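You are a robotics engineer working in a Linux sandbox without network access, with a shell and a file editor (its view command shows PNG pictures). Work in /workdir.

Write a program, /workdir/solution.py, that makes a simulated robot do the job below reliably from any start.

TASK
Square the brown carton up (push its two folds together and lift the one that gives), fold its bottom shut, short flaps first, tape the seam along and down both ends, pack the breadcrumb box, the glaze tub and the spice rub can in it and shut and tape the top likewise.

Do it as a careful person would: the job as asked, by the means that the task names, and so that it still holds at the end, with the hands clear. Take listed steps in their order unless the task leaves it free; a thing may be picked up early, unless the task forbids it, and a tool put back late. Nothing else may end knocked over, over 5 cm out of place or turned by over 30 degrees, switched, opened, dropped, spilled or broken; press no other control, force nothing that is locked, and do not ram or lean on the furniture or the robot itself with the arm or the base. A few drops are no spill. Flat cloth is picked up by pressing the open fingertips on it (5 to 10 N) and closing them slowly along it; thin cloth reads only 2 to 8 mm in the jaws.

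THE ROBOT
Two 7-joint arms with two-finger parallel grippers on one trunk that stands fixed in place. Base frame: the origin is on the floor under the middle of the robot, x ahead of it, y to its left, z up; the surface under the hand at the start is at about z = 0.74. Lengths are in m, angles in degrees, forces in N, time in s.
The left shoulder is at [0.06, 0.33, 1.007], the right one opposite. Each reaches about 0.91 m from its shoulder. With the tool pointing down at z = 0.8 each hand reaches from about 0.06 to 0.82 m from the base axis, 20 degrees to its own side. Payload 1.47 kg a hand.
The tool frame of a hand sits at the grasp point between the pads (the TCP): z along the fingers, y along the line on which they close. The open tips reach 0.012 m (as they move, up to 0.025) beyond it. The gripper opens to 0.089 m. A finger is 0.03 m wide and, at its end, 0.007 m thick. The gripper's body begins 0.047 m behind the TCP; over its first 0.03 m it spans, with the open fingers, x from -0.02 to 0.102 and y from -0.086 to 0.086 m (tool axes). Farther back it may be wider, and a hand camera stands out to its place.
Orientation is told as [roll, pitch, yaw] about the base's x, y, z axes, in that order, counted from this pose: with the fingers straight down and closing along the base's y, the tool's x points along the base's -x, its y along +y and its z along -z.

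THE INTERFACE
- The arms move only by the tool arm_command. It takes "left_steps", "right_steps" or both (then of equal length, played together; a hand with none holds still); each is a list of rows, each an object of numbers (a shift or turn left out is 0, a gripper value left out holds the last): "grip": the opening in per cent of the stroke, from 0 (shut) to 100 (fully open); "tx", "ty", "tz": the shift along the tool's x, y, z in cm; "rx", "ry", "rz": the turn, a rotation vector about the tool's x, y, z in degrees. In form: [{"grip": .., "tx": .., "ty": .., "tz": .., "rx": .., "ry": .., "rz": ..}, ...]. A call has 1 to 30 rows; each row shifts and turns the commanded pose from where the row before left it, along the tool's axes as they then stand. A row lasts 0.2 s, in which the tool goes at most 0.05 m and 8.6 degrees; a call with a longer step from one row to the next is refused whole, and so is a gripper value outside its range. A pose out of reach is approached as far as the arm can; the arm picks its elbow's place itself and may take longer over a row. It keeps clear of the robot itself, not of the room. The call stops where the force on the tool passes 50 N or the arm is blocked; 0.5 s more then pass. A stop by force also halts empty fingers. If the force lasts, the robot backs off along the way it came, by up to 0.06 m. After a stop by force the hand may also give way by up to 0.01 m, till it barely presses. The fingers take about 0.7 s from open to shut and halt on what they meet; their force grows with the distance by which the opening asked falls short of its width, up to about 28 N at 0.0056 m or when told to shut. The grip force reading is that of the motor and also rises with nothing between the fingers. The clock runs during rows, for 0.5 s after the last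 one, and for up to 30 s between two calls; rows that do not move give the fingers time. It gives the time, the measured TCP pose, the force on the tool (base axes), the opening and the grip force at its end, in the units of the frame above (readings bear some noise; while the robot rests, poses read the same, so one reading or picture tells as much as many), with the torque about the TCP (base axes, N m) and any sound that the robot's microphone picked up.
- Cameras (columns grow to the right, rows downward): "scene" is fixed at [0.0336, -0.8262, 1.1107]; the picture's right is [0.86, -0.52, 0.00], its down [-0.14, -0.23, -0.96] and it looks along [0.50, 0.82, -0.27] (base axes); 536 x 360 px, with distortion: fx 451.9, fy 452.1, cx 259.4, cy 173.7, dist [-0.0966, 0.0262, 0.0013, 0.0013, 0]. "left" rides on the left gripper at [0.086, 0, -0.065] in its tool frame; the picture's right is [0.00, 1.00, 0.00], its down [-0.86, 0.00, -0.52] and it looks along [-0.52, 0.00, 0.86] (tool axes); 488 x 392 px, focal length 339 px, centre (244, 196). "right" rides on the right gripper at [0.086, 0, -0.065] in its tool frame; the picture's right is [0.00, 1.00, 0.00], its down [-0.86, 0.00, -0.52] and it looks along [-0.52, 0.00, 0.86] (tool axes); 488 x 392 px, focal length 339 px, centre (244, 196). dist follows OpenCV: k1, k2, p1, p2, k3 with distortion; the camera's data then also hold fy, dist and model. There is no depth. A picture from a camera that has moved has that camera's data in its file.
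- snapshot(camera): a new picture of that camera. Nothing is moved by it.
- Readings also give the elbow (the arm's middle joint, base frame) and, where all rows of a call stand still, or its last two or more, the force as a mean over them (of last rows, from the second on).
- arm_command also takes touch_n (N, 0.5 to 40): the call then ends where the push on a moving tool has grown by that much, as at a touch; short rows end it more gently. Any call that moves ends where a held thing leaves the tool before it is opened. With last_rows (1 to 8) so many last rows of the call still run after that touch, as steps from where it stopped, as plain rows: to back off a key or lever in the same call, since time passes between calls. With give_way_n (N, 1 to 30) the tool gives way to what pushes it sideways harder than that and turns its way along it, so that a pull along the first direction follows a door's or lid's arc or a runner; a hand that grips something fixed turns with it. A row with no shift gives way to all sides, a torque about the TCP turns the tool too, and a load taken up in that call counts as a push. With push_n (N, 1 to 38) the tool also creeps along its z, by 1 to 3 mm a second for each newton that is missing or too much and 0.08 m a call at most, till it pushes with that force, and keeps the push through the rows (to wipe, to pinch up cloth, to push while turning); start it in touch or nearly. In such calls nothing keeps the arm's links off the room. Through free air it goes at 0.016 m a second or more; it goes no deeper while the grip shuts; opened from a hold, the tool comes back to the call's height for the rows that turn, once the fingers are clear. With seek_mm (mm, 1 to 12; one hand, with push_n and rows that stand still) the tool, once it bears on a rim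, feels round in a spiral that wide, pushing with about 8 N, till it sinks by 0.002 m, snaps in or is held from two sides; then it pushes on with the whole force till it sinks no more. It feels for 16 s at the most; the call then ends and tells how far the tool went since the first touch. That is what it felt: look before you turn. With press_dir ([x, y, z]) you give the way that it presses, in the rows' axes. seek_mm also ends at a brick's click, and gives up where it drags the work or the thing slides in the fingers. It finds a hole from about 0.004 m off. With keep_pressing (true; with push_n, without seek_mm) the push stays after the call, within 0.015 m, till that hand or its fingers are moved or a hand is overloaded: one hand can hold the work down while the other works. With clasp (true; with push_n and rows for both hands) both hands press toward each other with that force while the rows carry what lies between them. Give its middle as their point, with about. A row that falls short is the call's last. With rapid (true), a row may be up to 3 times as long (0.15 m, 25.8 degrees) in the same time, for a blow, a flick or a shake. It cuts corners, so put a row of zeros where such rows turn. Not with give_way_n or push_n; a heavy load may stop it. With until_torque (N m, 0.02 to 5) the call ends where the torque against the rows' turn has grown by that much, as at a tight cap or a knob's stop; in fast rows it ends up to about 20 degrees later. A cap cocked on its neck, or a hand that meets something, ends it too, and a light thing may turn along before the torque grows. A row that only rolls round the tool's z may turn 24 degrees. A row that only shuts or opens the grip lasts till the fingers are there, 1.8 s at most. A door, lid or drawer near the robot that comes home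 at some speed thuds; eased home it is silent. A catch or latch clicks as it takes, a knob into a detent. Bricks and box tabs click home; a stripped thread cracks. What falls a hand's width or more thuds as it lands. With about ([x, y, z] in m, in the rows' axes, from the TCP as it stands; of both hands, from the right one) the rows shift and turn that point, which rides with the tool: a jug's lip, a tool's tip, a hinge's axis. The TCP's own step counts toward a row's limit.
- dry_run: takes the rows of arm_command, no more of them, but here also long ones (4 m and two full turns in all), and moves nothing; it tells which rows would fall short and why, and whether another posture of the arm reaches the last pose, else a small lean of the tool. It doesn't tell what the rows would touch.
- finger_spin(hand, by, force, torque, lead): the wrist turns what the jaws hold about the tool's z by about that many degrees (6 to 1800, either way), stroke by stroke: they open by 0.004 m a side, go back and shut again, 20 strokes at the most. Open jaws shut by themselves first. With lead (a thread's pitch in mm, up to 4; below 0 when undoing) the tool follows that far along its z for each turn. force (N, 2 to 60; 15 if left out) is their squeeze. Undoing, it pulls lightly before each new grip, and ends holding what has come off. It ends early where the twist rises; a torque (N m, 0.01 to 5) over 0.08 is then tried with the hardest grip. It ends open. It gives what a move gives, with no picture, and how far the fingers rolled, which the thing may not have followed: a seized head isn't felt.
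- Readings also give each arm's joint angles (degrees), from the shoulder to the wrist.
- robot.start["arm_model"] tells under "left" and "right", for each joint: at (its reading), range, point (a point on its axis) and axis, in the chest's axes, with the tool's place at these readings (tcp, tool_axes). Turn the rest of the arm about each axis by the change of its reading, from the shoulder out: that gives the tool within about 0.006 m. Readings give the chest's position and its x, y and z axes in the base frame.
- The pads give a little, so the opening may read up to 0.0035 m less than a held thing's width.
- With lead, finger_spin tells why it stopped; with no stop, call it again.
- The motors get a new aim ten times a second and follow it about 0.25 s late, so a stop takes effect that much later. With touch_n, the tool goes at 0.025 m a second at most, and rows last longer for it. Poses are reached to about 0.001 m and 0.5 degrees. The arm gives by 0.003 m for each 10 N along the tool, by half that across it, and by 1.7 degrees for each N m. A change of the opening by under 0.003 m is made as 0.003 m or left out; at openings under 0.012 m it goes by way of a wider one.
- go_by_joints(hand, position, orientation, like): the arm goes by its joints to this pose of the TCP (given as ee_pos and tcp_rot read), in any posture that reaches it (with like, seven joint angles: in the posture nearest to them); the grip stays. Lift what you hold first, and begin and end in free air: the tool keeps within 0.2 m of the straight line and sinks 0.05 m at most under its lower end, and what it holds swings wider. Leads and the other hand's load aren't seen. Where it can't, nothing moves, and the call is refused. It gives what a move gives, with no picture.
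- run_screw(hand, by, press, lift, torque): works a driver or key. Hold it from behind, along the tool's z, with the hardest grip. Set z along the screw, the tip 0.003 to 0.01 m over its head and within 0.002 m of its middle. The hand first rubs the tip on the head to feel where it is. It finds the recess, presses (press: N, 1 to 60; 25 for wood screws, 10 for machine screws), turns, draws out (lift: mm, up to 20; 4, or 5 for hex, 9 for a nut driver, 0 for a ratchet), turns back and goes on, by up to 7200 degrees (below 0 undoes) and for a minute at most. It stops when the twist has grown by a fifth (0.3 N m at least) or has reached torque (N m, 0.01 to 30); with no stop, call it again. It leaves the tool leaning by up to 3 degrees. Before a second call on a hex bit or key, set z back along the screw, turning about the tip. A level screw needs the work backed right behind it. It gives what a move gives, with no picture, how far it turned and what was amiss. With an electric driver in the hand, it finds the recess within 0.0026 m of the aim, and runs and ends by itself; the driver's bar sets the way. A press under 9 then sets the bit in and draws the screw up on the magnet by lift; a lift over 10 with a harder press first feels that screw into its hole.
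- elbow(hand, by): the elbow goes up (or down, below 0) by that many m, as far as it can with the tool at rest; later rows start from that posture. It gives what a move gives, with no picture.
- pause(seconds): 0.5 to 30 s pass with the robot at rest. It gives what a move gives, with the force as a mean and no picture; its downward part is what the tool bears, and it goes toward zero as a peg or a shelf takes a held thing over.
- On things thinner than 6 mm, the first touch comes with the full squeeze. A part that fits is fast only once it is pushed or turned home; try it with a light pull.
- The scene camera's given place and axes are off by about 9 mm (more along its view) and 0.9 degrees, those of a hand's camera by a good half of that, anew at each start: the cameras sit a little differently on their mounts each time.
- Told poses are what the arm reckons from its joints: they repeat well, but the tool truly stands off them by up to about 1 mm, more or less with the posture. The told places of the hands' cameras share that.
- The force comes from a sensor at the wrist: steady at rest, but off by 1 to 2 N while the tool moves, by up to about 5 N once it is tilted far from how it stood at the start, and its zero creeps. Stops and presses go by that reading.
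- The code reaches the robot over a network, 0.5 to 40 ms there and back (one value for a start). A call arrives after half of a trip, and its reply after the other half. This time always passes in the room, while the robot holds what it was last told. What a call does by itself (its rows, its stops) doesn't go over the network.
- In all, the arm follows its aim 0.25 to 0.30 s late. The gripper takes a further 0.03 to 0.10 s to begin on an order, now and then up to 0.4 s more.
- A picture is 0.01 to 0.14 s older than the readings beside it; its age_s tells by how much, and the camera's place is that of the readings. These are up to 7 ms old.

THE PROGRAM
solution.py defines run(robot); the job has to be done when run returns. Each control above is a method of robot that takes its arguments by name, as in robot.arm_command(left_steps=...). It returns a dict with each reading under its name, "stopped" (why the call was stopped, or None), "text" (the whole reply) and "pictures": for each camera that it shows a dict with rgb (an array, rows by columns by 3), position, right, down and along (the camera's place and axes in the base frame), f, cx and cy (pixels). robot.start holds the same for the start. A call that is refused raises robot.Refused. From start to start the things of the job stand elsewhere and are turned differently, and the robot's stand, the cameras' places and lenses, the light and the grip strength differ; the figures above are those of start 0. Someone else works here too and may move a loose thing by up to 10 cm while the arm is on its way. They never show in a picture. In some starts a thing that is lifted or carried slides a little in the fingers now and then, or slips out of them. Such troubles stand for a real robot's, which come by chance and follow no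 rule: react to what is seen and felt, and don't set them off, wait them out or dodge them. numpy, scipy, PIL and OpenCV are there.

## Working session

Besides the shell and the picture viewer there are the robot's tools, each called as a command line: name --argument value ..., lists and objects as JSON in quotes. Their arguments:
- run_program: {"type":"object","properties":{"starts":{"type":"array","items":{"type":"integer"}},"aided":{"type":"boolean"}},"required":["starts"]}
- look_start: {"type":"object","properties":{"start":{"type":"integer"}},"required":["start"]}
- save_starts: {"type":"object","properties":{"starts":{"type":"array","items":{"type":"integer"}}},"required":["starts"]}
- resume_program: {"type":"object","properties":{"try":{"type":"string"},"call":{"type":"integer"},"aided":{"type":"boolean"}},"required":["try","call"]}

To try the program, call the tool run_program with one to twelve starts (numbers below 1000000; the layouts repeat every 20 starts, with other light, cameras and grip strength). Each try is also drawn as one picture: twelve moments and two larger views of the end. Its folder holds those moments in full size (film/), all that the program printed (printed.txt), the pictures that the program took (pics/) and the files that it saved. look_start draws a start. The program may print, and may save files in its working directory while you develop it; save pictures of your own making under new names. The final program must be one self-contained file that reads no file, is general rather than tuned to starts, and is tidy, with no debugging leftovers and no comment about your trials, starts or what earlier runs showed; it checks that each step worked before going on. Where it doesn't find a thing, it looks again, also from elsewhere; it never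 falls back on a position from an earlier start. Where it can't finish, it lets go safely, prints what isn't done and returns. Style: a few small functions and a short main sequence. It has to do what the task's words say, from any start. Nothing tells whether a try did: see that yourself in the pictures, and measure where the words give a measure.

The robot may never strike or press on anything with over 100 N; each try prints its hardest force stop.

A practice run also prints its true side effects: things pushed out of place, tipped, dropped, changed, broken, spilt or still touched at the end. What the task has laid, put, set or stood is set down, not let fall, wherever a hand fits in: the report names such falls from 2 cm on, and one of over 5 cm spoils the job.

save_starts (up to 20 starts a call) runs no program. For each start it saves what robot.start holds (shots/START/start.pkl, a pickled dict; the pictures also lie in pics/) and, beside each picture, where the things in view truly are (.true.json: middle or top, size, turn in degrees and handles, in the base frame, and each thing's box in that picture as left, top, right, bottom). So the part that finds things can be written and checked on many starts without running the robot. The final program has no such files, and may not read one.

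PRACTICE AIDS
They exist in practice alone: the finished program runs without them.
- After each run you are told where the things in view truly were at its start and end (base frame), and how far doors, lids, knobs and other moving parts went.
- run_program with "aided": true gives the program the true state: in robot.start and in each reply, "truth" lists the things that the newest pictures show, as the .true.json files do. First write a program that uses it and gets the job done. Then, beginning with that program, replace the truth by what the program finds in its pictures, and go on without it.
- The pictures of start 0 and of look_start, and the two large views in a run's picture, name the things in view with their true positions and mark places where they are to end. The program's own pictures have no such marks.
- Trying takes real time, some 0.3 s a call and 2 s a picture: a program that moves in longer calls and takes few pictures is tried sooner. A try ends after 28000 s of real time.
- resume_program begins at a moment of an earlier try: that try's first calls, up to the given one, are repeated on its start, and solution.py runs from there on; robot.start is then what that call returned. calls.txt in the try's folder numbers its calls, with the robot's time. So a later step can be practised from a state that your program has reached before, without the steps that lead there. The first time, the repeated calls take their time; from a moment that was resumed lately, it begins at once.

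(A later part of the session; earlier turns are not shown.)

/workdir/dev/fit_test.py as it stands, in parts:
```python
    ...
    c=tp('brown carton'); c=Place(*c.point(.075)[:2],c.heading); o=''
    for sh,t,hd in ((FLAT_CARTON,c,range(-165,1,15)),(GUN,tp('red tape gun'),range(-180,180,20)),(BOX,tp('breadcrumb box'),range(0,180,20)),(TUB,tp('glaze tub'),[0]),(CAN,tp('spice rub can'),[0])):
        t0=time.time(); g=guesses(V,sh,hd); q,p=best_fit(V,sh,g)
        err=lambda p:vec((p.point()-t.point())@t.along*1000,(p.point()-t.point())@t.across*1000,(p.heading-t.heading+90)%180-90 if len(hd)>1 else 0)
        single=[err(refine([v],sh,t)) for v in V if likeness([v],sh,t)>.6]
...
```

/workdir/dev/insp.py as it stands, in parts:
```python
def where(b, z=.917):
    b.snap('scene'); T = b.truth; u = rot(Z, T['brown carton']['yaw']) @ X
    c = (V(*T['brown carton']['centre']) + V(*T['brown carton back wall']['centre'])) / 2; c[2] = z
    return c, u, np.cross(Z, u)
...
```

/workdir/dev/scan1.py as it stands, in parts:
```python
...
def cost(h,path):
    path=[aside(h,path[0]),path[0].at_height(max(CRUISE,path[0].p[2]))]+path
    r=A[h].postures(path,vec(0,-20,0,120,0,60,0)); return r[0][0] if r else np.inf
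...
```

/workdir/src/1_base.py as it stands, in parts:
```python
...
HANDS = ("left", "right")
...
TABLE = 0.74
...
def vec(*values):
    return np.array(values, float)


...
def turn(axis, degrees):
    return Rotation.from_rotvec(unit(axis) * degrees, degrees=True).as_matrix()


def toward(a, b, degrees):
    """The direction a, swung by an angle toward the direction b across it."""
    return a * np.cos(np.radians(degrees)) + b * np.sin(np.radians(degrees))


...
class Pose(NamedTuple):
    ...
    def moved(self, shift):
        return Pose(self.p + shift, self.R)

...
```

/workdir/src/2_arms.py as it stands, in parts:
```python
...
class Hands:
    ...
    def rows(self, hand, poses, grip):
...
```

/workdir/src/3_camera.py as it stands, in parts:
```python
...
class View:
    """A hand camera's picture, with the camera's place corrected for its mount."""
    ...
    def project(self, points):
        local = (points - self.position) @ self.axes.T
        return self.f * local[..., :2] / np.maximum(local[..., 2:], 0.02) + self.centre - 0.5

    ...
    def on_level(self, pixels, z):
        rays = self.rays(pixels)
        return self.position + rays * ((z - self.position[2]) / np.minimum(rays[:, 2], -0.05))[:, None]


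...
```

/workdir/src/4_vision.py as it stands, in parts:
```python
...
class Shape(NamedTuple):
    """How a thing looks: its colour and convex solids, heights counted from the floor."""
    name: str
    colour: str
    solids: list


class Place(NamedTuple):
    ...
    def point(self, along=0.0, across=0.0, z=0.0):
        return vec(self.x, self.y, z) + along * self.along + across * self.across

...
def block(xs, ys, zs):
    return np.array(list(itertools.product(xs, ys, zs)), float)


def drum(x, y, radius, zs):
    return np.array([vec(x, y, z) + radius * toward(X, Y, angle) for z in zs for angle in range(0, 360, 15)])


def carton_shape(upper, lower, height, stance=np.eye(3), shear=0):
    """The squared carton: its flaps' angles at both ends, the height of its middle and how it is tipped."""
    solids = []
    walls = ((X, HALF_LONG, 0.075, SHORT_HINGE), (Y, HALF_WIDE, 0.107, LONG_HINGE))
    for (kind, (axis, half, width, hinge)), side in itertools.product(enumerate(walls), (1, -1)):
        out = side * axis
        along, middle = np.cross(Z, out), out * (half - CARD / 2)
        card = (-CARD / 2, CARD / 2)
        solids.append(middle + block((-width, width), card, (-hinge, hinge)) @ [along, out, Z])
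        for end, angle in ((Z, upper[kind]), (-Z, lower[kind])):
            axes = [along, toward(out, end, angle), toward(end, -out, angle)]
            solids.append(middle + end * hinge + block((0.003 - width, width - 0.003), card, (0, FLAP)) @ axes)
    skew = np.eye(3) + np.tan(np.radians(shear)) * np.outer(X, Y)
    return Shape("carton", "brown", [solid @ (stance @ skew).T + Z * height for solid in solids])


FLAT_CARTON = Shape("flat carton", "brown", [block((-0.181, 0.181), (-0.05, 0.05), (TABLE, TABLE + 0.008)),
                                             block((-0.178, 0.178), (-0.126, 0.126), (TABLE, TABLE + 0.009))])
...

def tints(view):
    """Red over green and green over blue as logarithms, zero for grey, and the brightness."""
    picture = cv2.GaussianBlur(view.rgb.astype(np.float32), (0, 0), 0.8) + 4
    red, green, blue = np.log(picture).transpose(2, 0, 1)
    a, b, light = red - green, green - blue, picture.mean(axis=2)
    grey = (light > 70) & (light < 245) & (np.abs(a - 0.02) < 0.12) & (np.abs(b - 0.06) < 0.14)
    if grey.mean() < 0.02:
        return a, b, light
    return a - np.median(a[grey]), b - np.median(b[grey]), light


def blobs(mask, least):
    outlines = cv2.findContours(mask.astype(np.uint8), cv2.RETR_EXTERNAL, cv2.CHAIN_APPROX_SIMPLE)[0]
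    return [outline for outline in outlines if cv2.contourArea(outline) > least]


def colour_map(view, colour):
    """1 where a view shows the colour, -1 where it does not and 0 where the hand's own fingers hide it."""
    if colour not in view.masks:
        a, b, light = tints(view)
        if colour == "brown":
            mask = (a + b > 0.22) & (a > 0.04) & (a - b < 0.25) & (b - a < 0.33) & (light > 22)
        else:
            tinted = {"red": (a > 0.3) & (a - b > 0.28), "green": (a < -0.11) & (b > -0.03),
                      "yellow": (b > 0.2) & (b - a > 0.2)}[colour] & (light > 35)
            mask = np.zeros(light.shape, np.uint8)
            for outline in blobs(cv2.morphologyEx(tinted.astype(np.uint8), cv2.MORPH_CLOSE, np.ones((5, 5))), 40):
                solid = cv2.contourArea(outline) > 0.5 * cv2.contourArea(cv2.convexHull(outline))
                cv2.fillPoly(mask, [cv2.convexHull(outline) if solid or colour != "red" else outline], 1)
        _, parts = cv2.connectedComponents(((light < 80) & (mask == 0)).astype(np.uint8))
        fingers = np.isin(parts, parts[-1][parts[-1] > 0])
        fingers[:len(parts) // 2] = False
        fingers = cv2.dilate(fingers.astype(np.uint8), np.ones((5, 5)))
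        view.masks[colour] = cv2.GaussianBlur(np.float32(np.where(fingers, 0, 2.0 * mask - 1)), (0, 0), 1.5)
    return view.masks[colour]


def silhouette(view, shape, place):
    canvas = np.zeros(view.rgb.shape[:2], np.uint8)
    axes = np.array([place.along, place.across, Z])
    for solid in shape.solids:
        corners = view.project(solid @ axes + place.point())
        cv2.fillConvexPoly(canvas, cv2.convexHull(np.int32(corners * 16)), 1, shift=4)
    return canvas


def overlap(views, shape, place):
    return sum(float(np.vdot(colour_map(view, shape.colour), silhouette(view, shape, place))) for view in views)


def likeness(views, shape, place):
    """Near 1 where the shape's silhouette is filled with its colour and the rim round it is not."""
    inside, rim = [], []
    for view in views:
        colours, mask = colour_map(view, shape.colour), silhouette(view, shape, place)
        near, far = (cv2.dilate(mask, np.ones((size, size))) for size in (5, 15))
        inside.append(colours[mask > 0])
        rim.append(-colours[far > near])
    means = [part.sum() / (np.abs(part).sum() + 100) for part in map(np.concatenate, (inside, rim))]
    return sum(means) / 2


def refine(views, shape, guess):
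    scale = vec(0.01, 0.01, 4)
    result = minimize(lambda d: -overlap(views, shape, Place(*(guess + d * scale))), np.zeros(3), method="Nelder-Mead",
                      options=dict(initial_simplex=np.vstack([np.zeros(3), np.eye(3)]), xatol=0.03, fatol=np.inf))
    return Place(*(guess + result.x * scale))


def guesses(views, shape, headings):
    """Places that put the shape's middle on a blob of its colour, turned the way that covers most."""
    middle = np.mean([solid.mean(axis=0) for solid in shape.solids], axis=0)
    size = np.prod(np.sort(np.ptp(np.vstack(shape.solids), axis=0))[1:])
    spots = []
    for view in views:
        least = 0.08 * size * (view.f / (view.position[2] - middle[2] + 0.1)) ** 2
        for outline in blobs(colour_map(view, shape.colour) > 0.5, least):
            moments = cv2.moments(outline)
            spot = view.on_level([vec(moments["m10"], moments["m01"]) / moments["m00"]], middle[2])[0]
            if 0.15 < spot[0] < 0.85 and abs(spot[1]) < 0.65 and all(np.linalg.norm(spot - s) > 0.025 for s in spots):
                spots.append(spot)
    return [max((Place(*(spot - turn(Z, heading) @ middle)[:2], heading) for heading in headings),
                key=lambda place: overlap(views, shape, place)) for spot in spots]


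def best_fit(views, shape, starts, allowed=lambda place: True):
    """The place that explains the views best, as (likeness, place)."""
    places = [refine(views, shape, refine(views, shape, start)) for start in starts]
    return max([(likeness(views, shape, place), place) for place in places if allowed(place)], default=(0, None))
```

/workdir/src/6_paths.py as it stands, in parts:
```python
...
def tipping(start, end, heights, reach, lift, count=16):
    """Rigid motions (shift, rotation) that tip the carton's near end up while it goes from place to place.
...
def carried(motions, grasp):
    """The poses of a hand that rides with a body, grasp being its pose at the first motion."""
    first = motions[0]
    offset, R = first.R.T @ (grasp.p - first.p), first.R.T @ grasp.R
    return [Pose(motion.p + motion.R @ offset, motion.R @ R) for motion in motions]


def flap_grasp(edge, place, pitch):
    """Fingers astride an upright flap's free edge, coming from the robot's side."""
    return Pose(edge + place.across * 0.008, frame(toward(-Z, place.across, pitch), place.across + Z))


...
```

View /tmp/s.png

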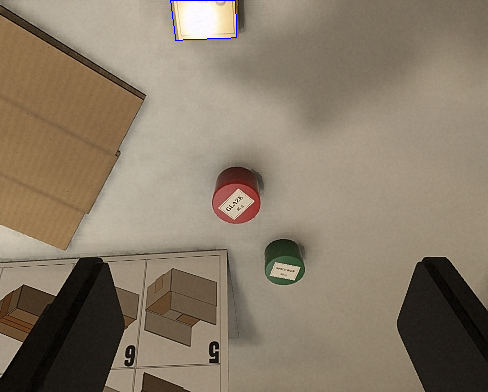

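```bash
cd /workdir && python3 - <<'E'
import re
s=open('src/4_vision.py').read()
s=s.replace('''    """How a thing looks: its colour and convex solids, heights counted from the floor."""
    name: str
    colour: str
    solids: list
''','''    """How a thing looks: its colour, its convex solids and the turn after which it looks the same."""
    name: str
    colour: str
    period: int
    solids: list
''')
s=s.replace('''    return Shape("carton", "brown", [solid @ (stance @ skew).T + Z * height for solid in solids])''',
'''    period = 180 if upper == lower or stance[2, 2] > 0.5 else 360
    return Shape("carton", "brown", period, [solid @ (stance @ skew).T + Z * height for solid in solids])''')
a=s.index('FLAT_CARTON = '); b=s.index('def tints')
s=s[:a]+'''FLAT = Shape("carton", "brown", 180, [block((-0.181, 0.181), (-0.05, 0.05), (TABLE, TABLE + 0.008)),
                                      block((-0.178, 0.178), (-0.126, 0.126), (TABLE, TABLE + 0.009))])
GUN = Shape("tape gun", "red", 360, [drum(0.04, 0.0095, 0.036, (TABLE + 0.054,)),
                                     block((-0.153, -0.02), (-0.028, -0.006), (TABLE + 0.015, TABLE + 0.043))])
BOX = Shape("breadcrumb box", "yellow", 180, [block((-0.0475, 0.0475), (-0.026, 0.026), (TABLE, TABLE + 0.04))])
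TUB = Shape("glaze tub", "red", 15, [drum(0, 0, 0.027, (TABLE, TABLE + 0.043))])
CAN = Shape("spice rub can", "green", 15, [drum(0, 0, 0.026, (TABLE, TABLE + 0.036))])
GOODS = (BOX, TUB, CAN)


'''+s[b:]
s=s.replace('''0 where the hand's own fingers hide it."""''','''0 where the fingers or a glare hide it."""''')
s=s.replace('''        fingers = cv2.dilate(fingers.astype(np.uint8), np.ones((5, 5)))
        view.masks[colour] = cv2.GaussianBlur(np.float32(np.where(fingers, 0, 2.0 * mask - 1)), (0, 0), 1.5)''',
'''        hidden = cv2.dilate(fingers.astype(np.uint8), np.ones((5, 5))) | (light > 235) & (mask == 0)
        view.masks[colour] = cv2.GaussianBlur(np.float32(np.where(hidden, 0, 2.0 * mask - 1)), (0, 0), 1.5)''')
a=s.index('def overlap'); b=s.index('def likeness')
s=s[:a]+'''def overlap(views, shape, place):
    """Pixels of the right colour less those of a wrong one; a view that misses the thing counts little."""
    scores = [float(np.vdot(colour_map(view, shape.colour), silhouette(view, shape, place))) for view in views]
    return sum(max(score, score / 8) for score in scores)


'''+s[b:]
a=s.index('def refine')
s=s[:a]+'''def refine(views, shape, guess):
    scale = vec(0.01, 0.01, 4 * (shape.period > 15))
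    result = minimize(lambda d: 3 * d @ d - overlap(views, shape, Place(*(guess + d * scale))), np.zeros(3),
                      method="Nelder-Mead",
                      options=dict(initial_simplex=np.vstack([np.zeros(3), np.eye(3)]), xatol=0.03, fatol=np.inf))
    return Place(*(guess + result.x * scale))


def guesses(views, shape, heading):
    """Places that put the shape on a blob of its colour, turned the way that covers most."""
    anchors = [np.mean(solid, axis=0) for solid in (shape.solids if shape is GUN else [np.vstack(shape.solids)])]
    size = np.prod(np.sort(np.ptp(np.vstack(shape.solids), axis=0))[1:])
    level, spots = anchors[0][2], []
    for view in views:
        least = 0.08 * size * (view.f / (view.position[2] - level + 0.1)) ** 2
        for outline in blobs(colour_map(view, shape.colour) > 0.5, least):
            moments = cv2.moments(outline)
            spot = view.on_level([vec(moments["m10"], moments["m01"]) / moments["m00"]], level)[0]
            if 0.15 < spot[0] < 0.85 and abs(spot[1]) < 0.65 and all(np.linalg.norm(spot - s) > 0.025 for s in spots):
                spots.append(spot)
    headings = heading + np.arange(-shape.period / 2, shape.period / 2, 15)
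    return [max((Place(*(spot - turn(Z, h) @ anchor)[:2], h) for h in headings for anchor in anchors),
                key=lambda place: overlap(views, shape, place)) for spot in spots]


def best_fit(views, shapes, starts):
    """The shape and the place that explain the views best, as (likeness, shape, place)."""
    places = [(shape, refine(views, shape, refine(views, shape, start))) for shape in shapes for start in starts]
    return max([(likeness(views, *fit), *fit) for fit in places], key=lambda fit: fit[0], default=(0, None, None))
'''
open('src/4_vision.py','w').write(s)
t=open('dev/fit_test.py').read()
t=t.replace('FLAT_CARTON,c,range(-165,1,15)','FLAT,c,-90').replace('range(-180,180,20)','0').replace('range(0,180,20)','0').replace("[0]),(CAN","0),(CAN").replace("[0])):","0)):").replace('q,p=best_fit(V,sh,g)','q,_,p=best_fit(V,[sh],g)').replace('len(hd)>1','sh.period>15')
open('dev/fit_test.py','w').write(t)
E
python3 dev/fit_test.py
```

```text
0 carton 8 q 0.99 [ 0.2 -2.8  0. ] 1.0s single 8 [3.7 5.1 0.6]
0 tape g 5 q 0.95 [-3.4  1.9 -0.3] 0.7s single 3 [7.4 1.6 3.4]
0 breadc 4 q 0.94 [ 4.8  1.4 -0.6] 0.4s single 1 [4.7 1.7 0.2]
0 glaze  5 q 0.92 [1.3 0.4 0. ] 0.4s single 6 [5.1 4.5 0. ]
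0 spice  1 q 0.91 [-0.1  2.8  0. ] 0.2s single 3 [2.5 5.9 0. ]
1 carton 11 q 0.95 [-0.8 -1.9  0.2] 1.4s single 8 [4.3 2.5 1.3]
1 tape g 5 q 0.97 [-4.8  1.8  0.5] 0.7s single 6 [5.9 2.7 4.2]
1 breadc 7 q 0.79 [-0.3  3.3  1.4] 0.7s single 6 [1.  6.7 2.2]
1 glaze  5 q 0.80 [3.2 1.7 0. ] 0.3s single 2 [4.  2.3 0. ]
1 spice  1 q 0.90 [0.4 1.2 0. ] 0.1s single 2 [1.2 2.2 0. ]
5 carton 9 q 0.99 [-0.  -0.5  0.3] 1.2s single 8 [2.  3.1 0.5]
5 tape g 4 q 0.96 [-2.7  1.4  0. ] 0.6s single 3 [4.5 1.1 3.1]
5 breadc 7 q 0.81 [-1.4 -2.3  0.5] 0.7s single 6 [3.7 4.6 0.8]
5 glaze  6 q 0.92 [ 0.7 -0.9  0. ] 0.5s single 7 [5.6 5.2 0. ]
5 spice  1 q 0.82 [-3.6  5.9  0. ] 0.2s single 5 [ 6.1 10.   0. ]
11 carton 12 q 0.99 [-0.6  0.  -0.4] 1.6s single 8 [1.5 1.5 1. ]
11 tape g 6 q 0.98 [-2.3  0.2  0.8] 0.8s single 6 [2.8 1.9 2.9]
11 breadc 6 q 0.74 [0.7 0.7 0.7] 0.6s single 4 [1.9 5.  0.7]
11 glaze  8 q 0.92 [-1.4 -4.4  0. ] 0.6s single 6 [2.7 7.7 0. ]
11 spice  1 q 0.89 [ 3.4 -3.5  0. ] 0.1s single 3 [6.4 4.3 0. ]
12 carton 7 q 0.99 [ 0.   0.3 -0. ] 0.9s single 8 [3.4 1.9 0.4]
12 tape g 5 q 0.95 [-3.   0.4  0.3] 0.6s single 2 [3.9 0.4 1.3]
12 breadc 6 q 0.76 [-0.5 -2.7  0.1] 0.6s single 6 [2.  5.2 0.5]
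12 glaze  4 q 0.88 [2.3 0.3 0. ] 0.3s single 5 [6.9 6.2 0. ]
12 spice  1 q 0.89 [ 1.3 -3.   0. ] 0.2s single 6 [6.1 5.3 0. ]
15 carton 7 q 0.99 [ 1.6  0.6 -0.2] 0.9s single 8 [3.6 1.4 0.4]
15 tape g 5 q 0.97 [-0.7 -0.8  0.2] 0.7s single 6 [3.8 3.5 0.7]
15 breadc 7 q 0.97 [-0.   1.   0.6] 0.7s single 8 [3.3 1.9 1.3]
15 glaze  6 q 0.90 [-0.   0.3  0. ] 0.5s single 4 [7.1 5.1 0. ]
15 spice  2 q 0.90 [ 0.8 -2.5  0. ] 0.2s single 5 [3.3 4.7 0. ]
```

```bash
cd /workdir && cat > /tmp/b.py <<'E'
import pickle,time,sys
for f in ('1_base','2_arms','3_camera','4_vision'): exec(open(f'/workdir/src/{f}.py').read())
from PIL import Image
CAL=pickle.load(open('/tmp/cal.pkl','rb')); rows=[]
for s,sh in ((5,CAN),(11,TUB),(12,BOX),(12,TUB),(5,GUN)):
    out,poses,T=pickle.load(open(f'/workdir/runs/028_start{s}/survey.pkl','rb'))
    V=[View(h,p,CAL[s][h]) for h,p in out]
    n=sh.name if sh is not GUN else 'red tape gun'
    t=Place(*T[n]['centre'][:2],T[n]['yaw']); a=[]
    for v in V:
        c=v.project(t.point(z=.76)).astype(int); r=50 if sh is not GUN else 110
        if 10<c[0]<478 and 10<c[1]<382:
            cr=lambda i:cv2.resize(np.pad(i,((r,r),(r,r),(0,0)))[c[1]:c[1]+2*r,c[0]:c[0]+2*r],(200,200))
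            d=cr(v.rgb)
            for m,col in ((silhouette(v,sh,t),(0,0,255)),(colour_map(v,sh.colour)>0.01,(0,255,255))):
                cv2.drawContours(d,blobs(cr(np.dstack([m.astype(np.uint8)*255]*3))[...,0]>127,1),-1,col,1)
            a.append(d)
    rows.append(np.hstack((a+[np.zeros((200,200,3),np.uint8)]*6)[:6]))
Image.fromarray(np.vstack(rows)).save('/tmp/s.png')
E
python3 /tmp/b.py
```

```text
(no output)
```

View /tmp/s.png

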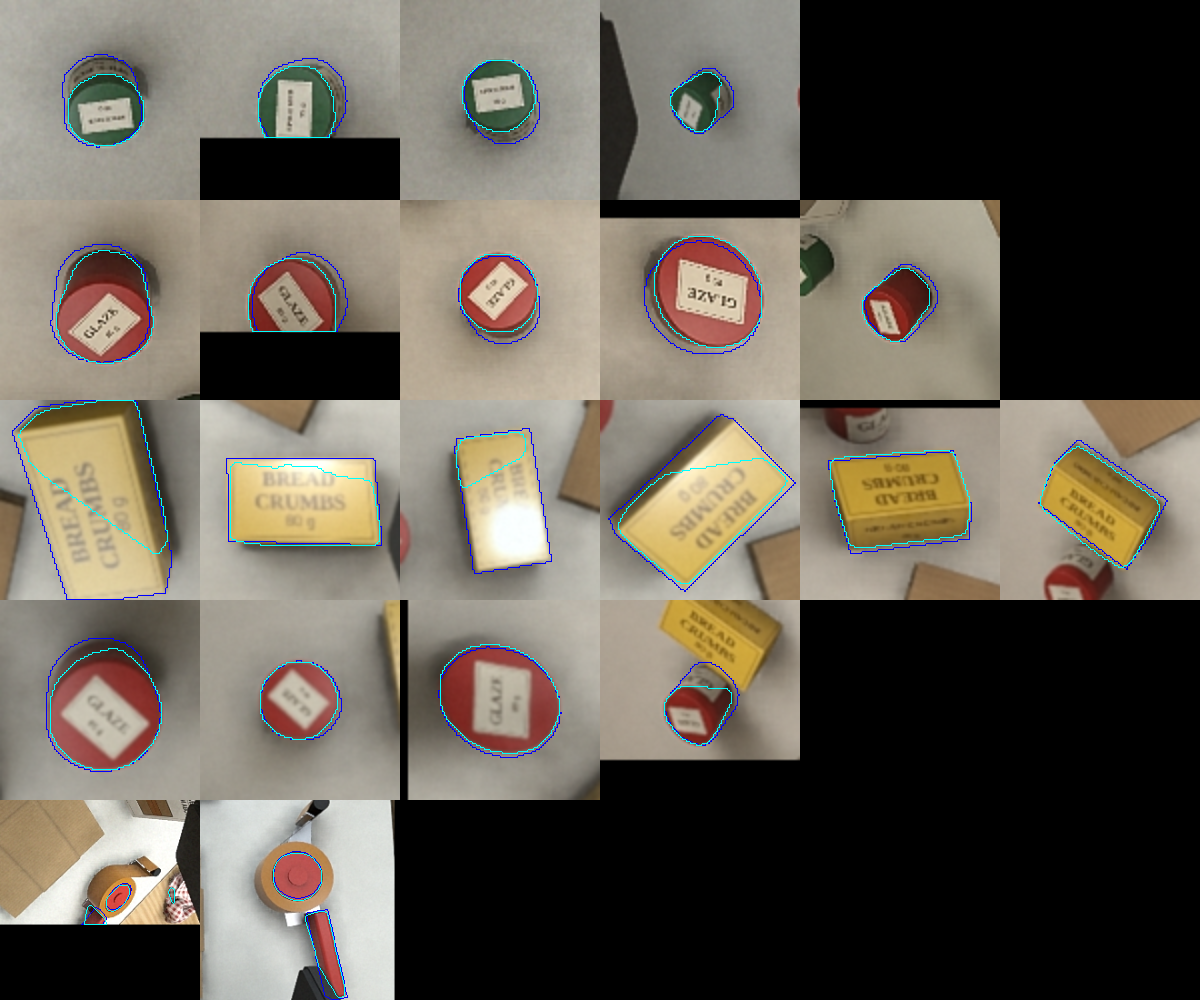

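```bash
cd /workdir && python3 - <<'E'
s=open('src/4_vision.py').read()
s=s.replace('''    """How a thing looks: its colour, its convex solids and the turn after which it looks the same."""
    name: str
    colour: str
    period: int
    solids: list
''','''    """How a thing looks."""
    name: str
    colour: str
    period: int         # the turn after which it looks the same
    solids: list        # convex parts that show the colour
    body: tuple = ()    # parts that may show it or bear a label
''')
a=s.index('GUN = Shape'); b=s.index('GOODS =')
s=s[:a]+'''GUN = Shape("tape gun", "red", 360, [drum(0.037, 0.0105, 0.034, TABLE + 0.054),
                                     block((-0.154, -0.024), (-0.028, -0.006), (TABLE + 0.015, TABLE + 0.043))])
BOX = Shape("breadcrumb box", "yellow", 180, [block((-0.0475, 0.0475), (-0.026, 0.026), (TABLE, TABLE + 0.04))])
TUB = Shape("glaze tub", "red", 15, [drum(0, 0, 0.027, TABLE + 0.043)], (drum(0, 0, 0.021, TABLE),))
CAN = Shape("spice rub can", "green", 15, [drum(0, 0, 0.026, TABLE + 0.036)], (drum(0, 0, 0.026, TABLE),))
'''+s[b:]
s=s.replace('''def drum(x, y, radius, zs):
    return np.array([vec(x, y, z) + radius * toward(X, Y, angle) for z in zs for angle in range(0, 360, 15)])''',
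'''def disc(x, y, z, radius):
    return np.array([vec(x, y, z) + radius * toward(X, Y, angle) for angle in range(0, 360, 15)])''')
s=s.replace('drum(0.037, 0.0105, 0.034, TABLE + 0.054)','disc(0.037, 0.0105, TABLE + 0.054, 0.034)')
s=s.replace('[drum(0, 0, 0.027, TABLE + 0.043)], (drum(0, 0, 0.021, TABLE),)','[disc(0, 0, TABLE + 0.043, 0.027)], disc(0, 0, TABLE, 0.021)')
s=s.replace('[drum(0, 0, 0.026, TABLE + 0.036)], (drum(0, 0, 0.026, TABLE),)','[disc(0, 0, TABLE + 0.036, 0.026)], disc(0, 0, TABLE, 0.026)')
s=s.replace('''    solids: list        # convex parts that show the colour
    body: tuple = ()    # parts that may show it or bear a label
''','''    solids: list        # convex parts that show the colour
    foot: object = None  # of a body under them that may show it or bear a label
''')
s=s.replace('"yellow": (b > 0.2) & (b - a > 0.2)}[colour] & (light > 35)','"yellow": b - np.maximum(a, 0) > np.interp(light, (150, 220), (0.2, 0.07))}[colour] & (light > 35)')
s=s.replace('(light > 235) & (mask == 0)','(light > 225) & (mask == 0)')
a=s.index('def silhouette'); b=s.index('def refine')
s=s[:a]+'''def silhouette(view, shape, place):
    """2 where the shape's colour must show in a view and 1 where it may."""
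    canvas = np.zeros(view.rgb.shape[:2], np.uint8)
    axes = np.array([place.along, place.across, Z])
    body = [] if shape.foot is None else [(np.vstack([shape.foot, *shape.solids]), 1)]
    for solid, value in body + [(solid, 2) for solid in shape.solids]:
        corners = view.project(solid @ axes + place.point())
        cv2.fillConvexPoly(canvas, cv2.convexHull(np.int32(corners * 16)), value, shift=4)
    return canvas


def overlap(views, shape, place):
    """Pixels of the right colour less those of a wrong one; a view that misses the thing counts little."""
    total = 0
    for view in views:
        colours, mask = colour_map(view, shape.colour), silhouette(view, shape, place)
        score = float(colours[mask == 2].sum() + np.maximum(colours[mask == 1], 0).sum() / 2)
        total += max(score, score / 8)
    return total


def likeness(views, shape, place):
    """Near 1 where the shape's silhouette is filled with its colour and the rim round it is not."""
    inside, rim = [], []
    for view in views:
        colours, mask = colour_map(view, shape.colour), silhouette(view, shape, place)
        near, far = (cv2.dilate(mask, np.ones((size, size))) > 0 for size in (5, 15))
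        inside.append(colours[mask == 2])
        rim.append(-colours[far > near])
    means = [part.sum() / (np.abs(part).sum() + 100) for part in map(np.concatenate, (inside, rim))]
    return sum(means) / 2


'''+s[b:]
open('src/4_vision.py','w').write(s)
E
python3 dev/fit_test.py
```

```text
0 carton 8 q 0.99 [ 0.1 -2.7 -0. ] 1.6s single 8 [4.4 5.1 0.6]
0 tape g 5 q 0.95 [ 1.6  1.1 -0.5] 0.8s single 3 [3.6 2.  1. ]
0 breadc 5 q 0.94 [ 5.2  1.9 -0. ] 0.6s single 1 [5.  1.7 0.2]
0 glaze  5 q 0.98 [2.2 1.6 0. ] 0.8s single 6 [15.  17.2  0. ]
0 spice  2 q 0.97 [-0.8  2.8  0. ] 0.5s single 4 [15.7  5.1  0. ]
1 carton 11 q 0.95 [-0.8 -1.9  0.2] 2.2s single 8 [4.3 2.5 1.3]
1 tape g 5 q 0.96 [-0.8  1.9  0.7] 0.9s single 6 [3.3 3.1 2. ]
1 breadc 6 q 0.94 [-0.3  2.4  0.5] 0.8s single 8 [1.  6.7 1.2]
1 glaze  5 q 0.96 [-2.  -0.2  0. ] 0.7s single 3 [2.2 3.4 0. ]
1 spice  1 q 0.96 [-0.1  1.   0. ] 0.2s single 2 [0.1 1.1 0. ]
5 carton 9 q 0.99 [-0.  -0.7  0.4] 1.9s single 8 [2.  3.1 0.5]
5 tape g 4 q 0.96 [0.3 1.6 0.1] 0.7s single 3 [0.8 2.5 3.2]
5 breadc 7 q 0.98 [-1.2 -2.1  0.5] 0.9s single 7 [3.7 3.5 1.7]
5 glaze  6 q 0.98 [1.9 0.  0. ] 0.9s single 7 [14.3 13.7  0. ]
5 spice  2 q 0.97 [-1.6 -1.   0. ] 0.5s single 5 [4.2 2.4 0. ]
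11 carton 12 q 0.99 [-0.6  0.2 -0.3] 2.5s single 8 [1.5 1.5 1. ]
11 tape g 6 q 0.96 [0.6 0.6 1. ] 1.1s single 6 [2.2 3.  2.1]
11 breadc 6 q 0.94 [-0.2  0.8  1.4] 0.8s single 5 [1.9 5.  1.5]
11 glaze  7 q 0.98 [-0.4 -2.1  0. ] 1.2s single 5 [3.5 2.8 0. ]
11 spice  1 q 0.95 [ 0.5 -0.5  0. ] 0.2s single 3 [4.3 2.4 0. ]
12 carton 7 q 0.99 [ 0.3  0.3 -0.1] 1.3s single 8 [3.5 1.9 0.4]
12 tape g 5 q 0.96 [0.7 0.2 0. ] 0.7s single 2 [1.2 1.9 0.7]
12 breadc 5 q 0.94 [-0.7 -1.7 -0. ] 0.7s single 8 [2.2 5.2 0.7]
12 glaze  4 q 0.98 [1.  0.6 0. ] 0.5s single 5 [2.7 2.1 0. ]
12 spice  1 q 0.97 [0.7 2.2 0. ] 0.3s single 6 [7.3 5.  0. ]
15 carton 7 q 0.99 [ 1.2  0.7 -0.1] 1.3s single 8 [3.6 1.4 0.4]
15 tape g 5 q 0.97 [ 2.3 -1.5 -0.3] 0.9s single 6 [4.3 3.7 0.7]
15 breadc 7 q 0.97 [-0.2  1.   0.2] 1.0s single 8 [3.3 1.9 1.8]
15 glaze  6 q 0.97 [-0.4  0.2  0. ] 0.9s single 4 [14.1  3.6  0. ]
15 spice  1 q 0.97 [-1.   1.1  0. ] 0.3s single 5 [9.  2.9 0. ]
```

```bash
cd /workdir && cat > dev/scan2.py <<'E'
exec(open('/workdir/dev/scan1.py').read().split("if __name__")[0])
from multiprocessing import Pool
def work(cx,cy): return Place(cx,cy,196-110*(cx-.44)+120*(cy+.11)-360)
def stand(cx,cy,hand,side,pitch,yaw):
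    P=Place(cx,cy-.02,-90); W=work(cx,cy); W=Place(W.x,W.y,W.heading+yaw)
    m=tipping(P,W,(TABLE+HALF_WIDE,ON_FLAPS),(.127,HALF_WIDE),.02,8)
    g=flap_grasp(P.point(side*.107,-.123,TABLE+HALF_WIDE),P,pitch)
    return cost(hand,[g.moved(-.05*g.R[:,2])]+carried(m,g))
def flip2(cx,cy,hand,side,pitch,yaw):
    W=work(cx,cy); P=Place(W.x+.04,W.y,W.heading+90+yaw); W=Place(W.x,W.y,W.heading+90)
    m=tipping(P,W,(TABLE+HALF_LONG,ON_BOTTOM),(.053,HALF_LONG),.02,8)
    g=flap_grasp(P.point(side*.077,-.127,TABLE+HALF_LONG+.03),P,pitch)
    return cost(hand,[g.moved(-.05*g.R[:,2])]+carried(m,g))
def row(a):
    f=globals()[a[0]]
    return f'{a}: '+' '.join('%5.1f'%f(cx,cy,*a[1:]) for cx in (.385,.46,.535) for cy in (-.08,-.16))
if __name__=='__main__':
    jobs=[('stand',h,s,p,y) for h in HANDS for s in (-1,1) for p in (35,50) for y in (0,180)]+[('flip2',h,s,p,y) for h in HANDS for s in (-1,1) for p in (30,45,60) for y in (0,)]
    for r in Pool(8).imap(row,jobs): print(r,flush=True)
E
nproc; time OMP_NUM_THREADS=1 python3 dev/scan2.py
```

```text
2
('stand', 'left', -1, 35, 0):   inf   inf   inf   inf   inf   inf
('stand', 'left', -1, 35, 180):   3.3   3.7   3.5   4.8   7.2   8.0
('stand', 'left', -1, 50, 0):   inf   inf   inf   inf   inf   inf
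('stand', 'left', -1, 50, 180):   9.9   8.7   6.9   7.4   9.3   9.9
('stand', 'left', 1, 35, 0):   inf   inf   inf   inf   inf   inf
('stand', 'left', 1, 35, 180):   7.2   inf   inf   inf   inf   inf
('stand', 'left', 1, 50, 0):   inf   inf   inf   inf   inf   inf
('stand', 'left', 1, 50, 180):   8.8   inf   inf   inf   inf   inf
('stand', 'right', -1, 35, 0):   1.3   1.4   0.3   0.4   0.0   1.1
('stand', 'right', -1, 35, 180):   1.3   1.4   0.3   0.4   0.0   1.1
('stand', 'right', -1, 50, 0):   3.0   3.0   2.9   2.9   0.5   0.5
('stand', 'right', -1, 50, 180):   3.0   3.0   2.9   2.9   0.5   0.5
('stand', 'right', 1, 35, 0):   inf   inf   9.4   inf   1.2   3.9
('stand', 'right', 1, 35, 180):   inf   inf  13.7   inf   inf   5.2
('stand', 'right', 1, 50, 0):   inf   inf   inf   inf   4.2   9.0
('stand', 'right', 1, 50, 180):   inf   inf   inf   inf   inf  10.0
('flip2', 'left', -1, 30, 0):   3.4   9.0   9.0   inf   inf   inf
('flip2', 'left', -1, 45, 0):   2.6   8.3   2.7   inf   inf   inf
('flip2', 'left', -1, 60, 0):   0.2   2.7   3.2   9.8   9.1   inf
('flip2', 'left', 1, 30, 0):   7.1   inf   inf   inf   inf   inf
('flip2', 'left', 1, 45, 0):  10.4   inf   inf   inf   inf   inf
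('flip2', 'left', 1, 60, 0):   4.2   inf   inf   inf   inf   inf
('flip2', 'right', -1, 30, 0):   1.8   5.1   inf   inf   inf   inf
('flip2', 'right', -1, 45, 0):  10.4   inf   inf   1.9   inf   inf
('flip2', 'right', -1, 60, 0):   inf   inf  15.8  10.3   inf   0.9
('flip2', 'right', 1, 30, 0):   6.6  17.0   inf   3.3   inf   inf
('flip2', 'right', 1, 45, 0):   inf   inf   9.9   inf   inf  43.4
('flip2', 'right', 1, 60, 0):   inf   inf  11.2   inf   6.0   3.6
real	0m11.807s
user	0m22.702s
sys	0m0.113s
```

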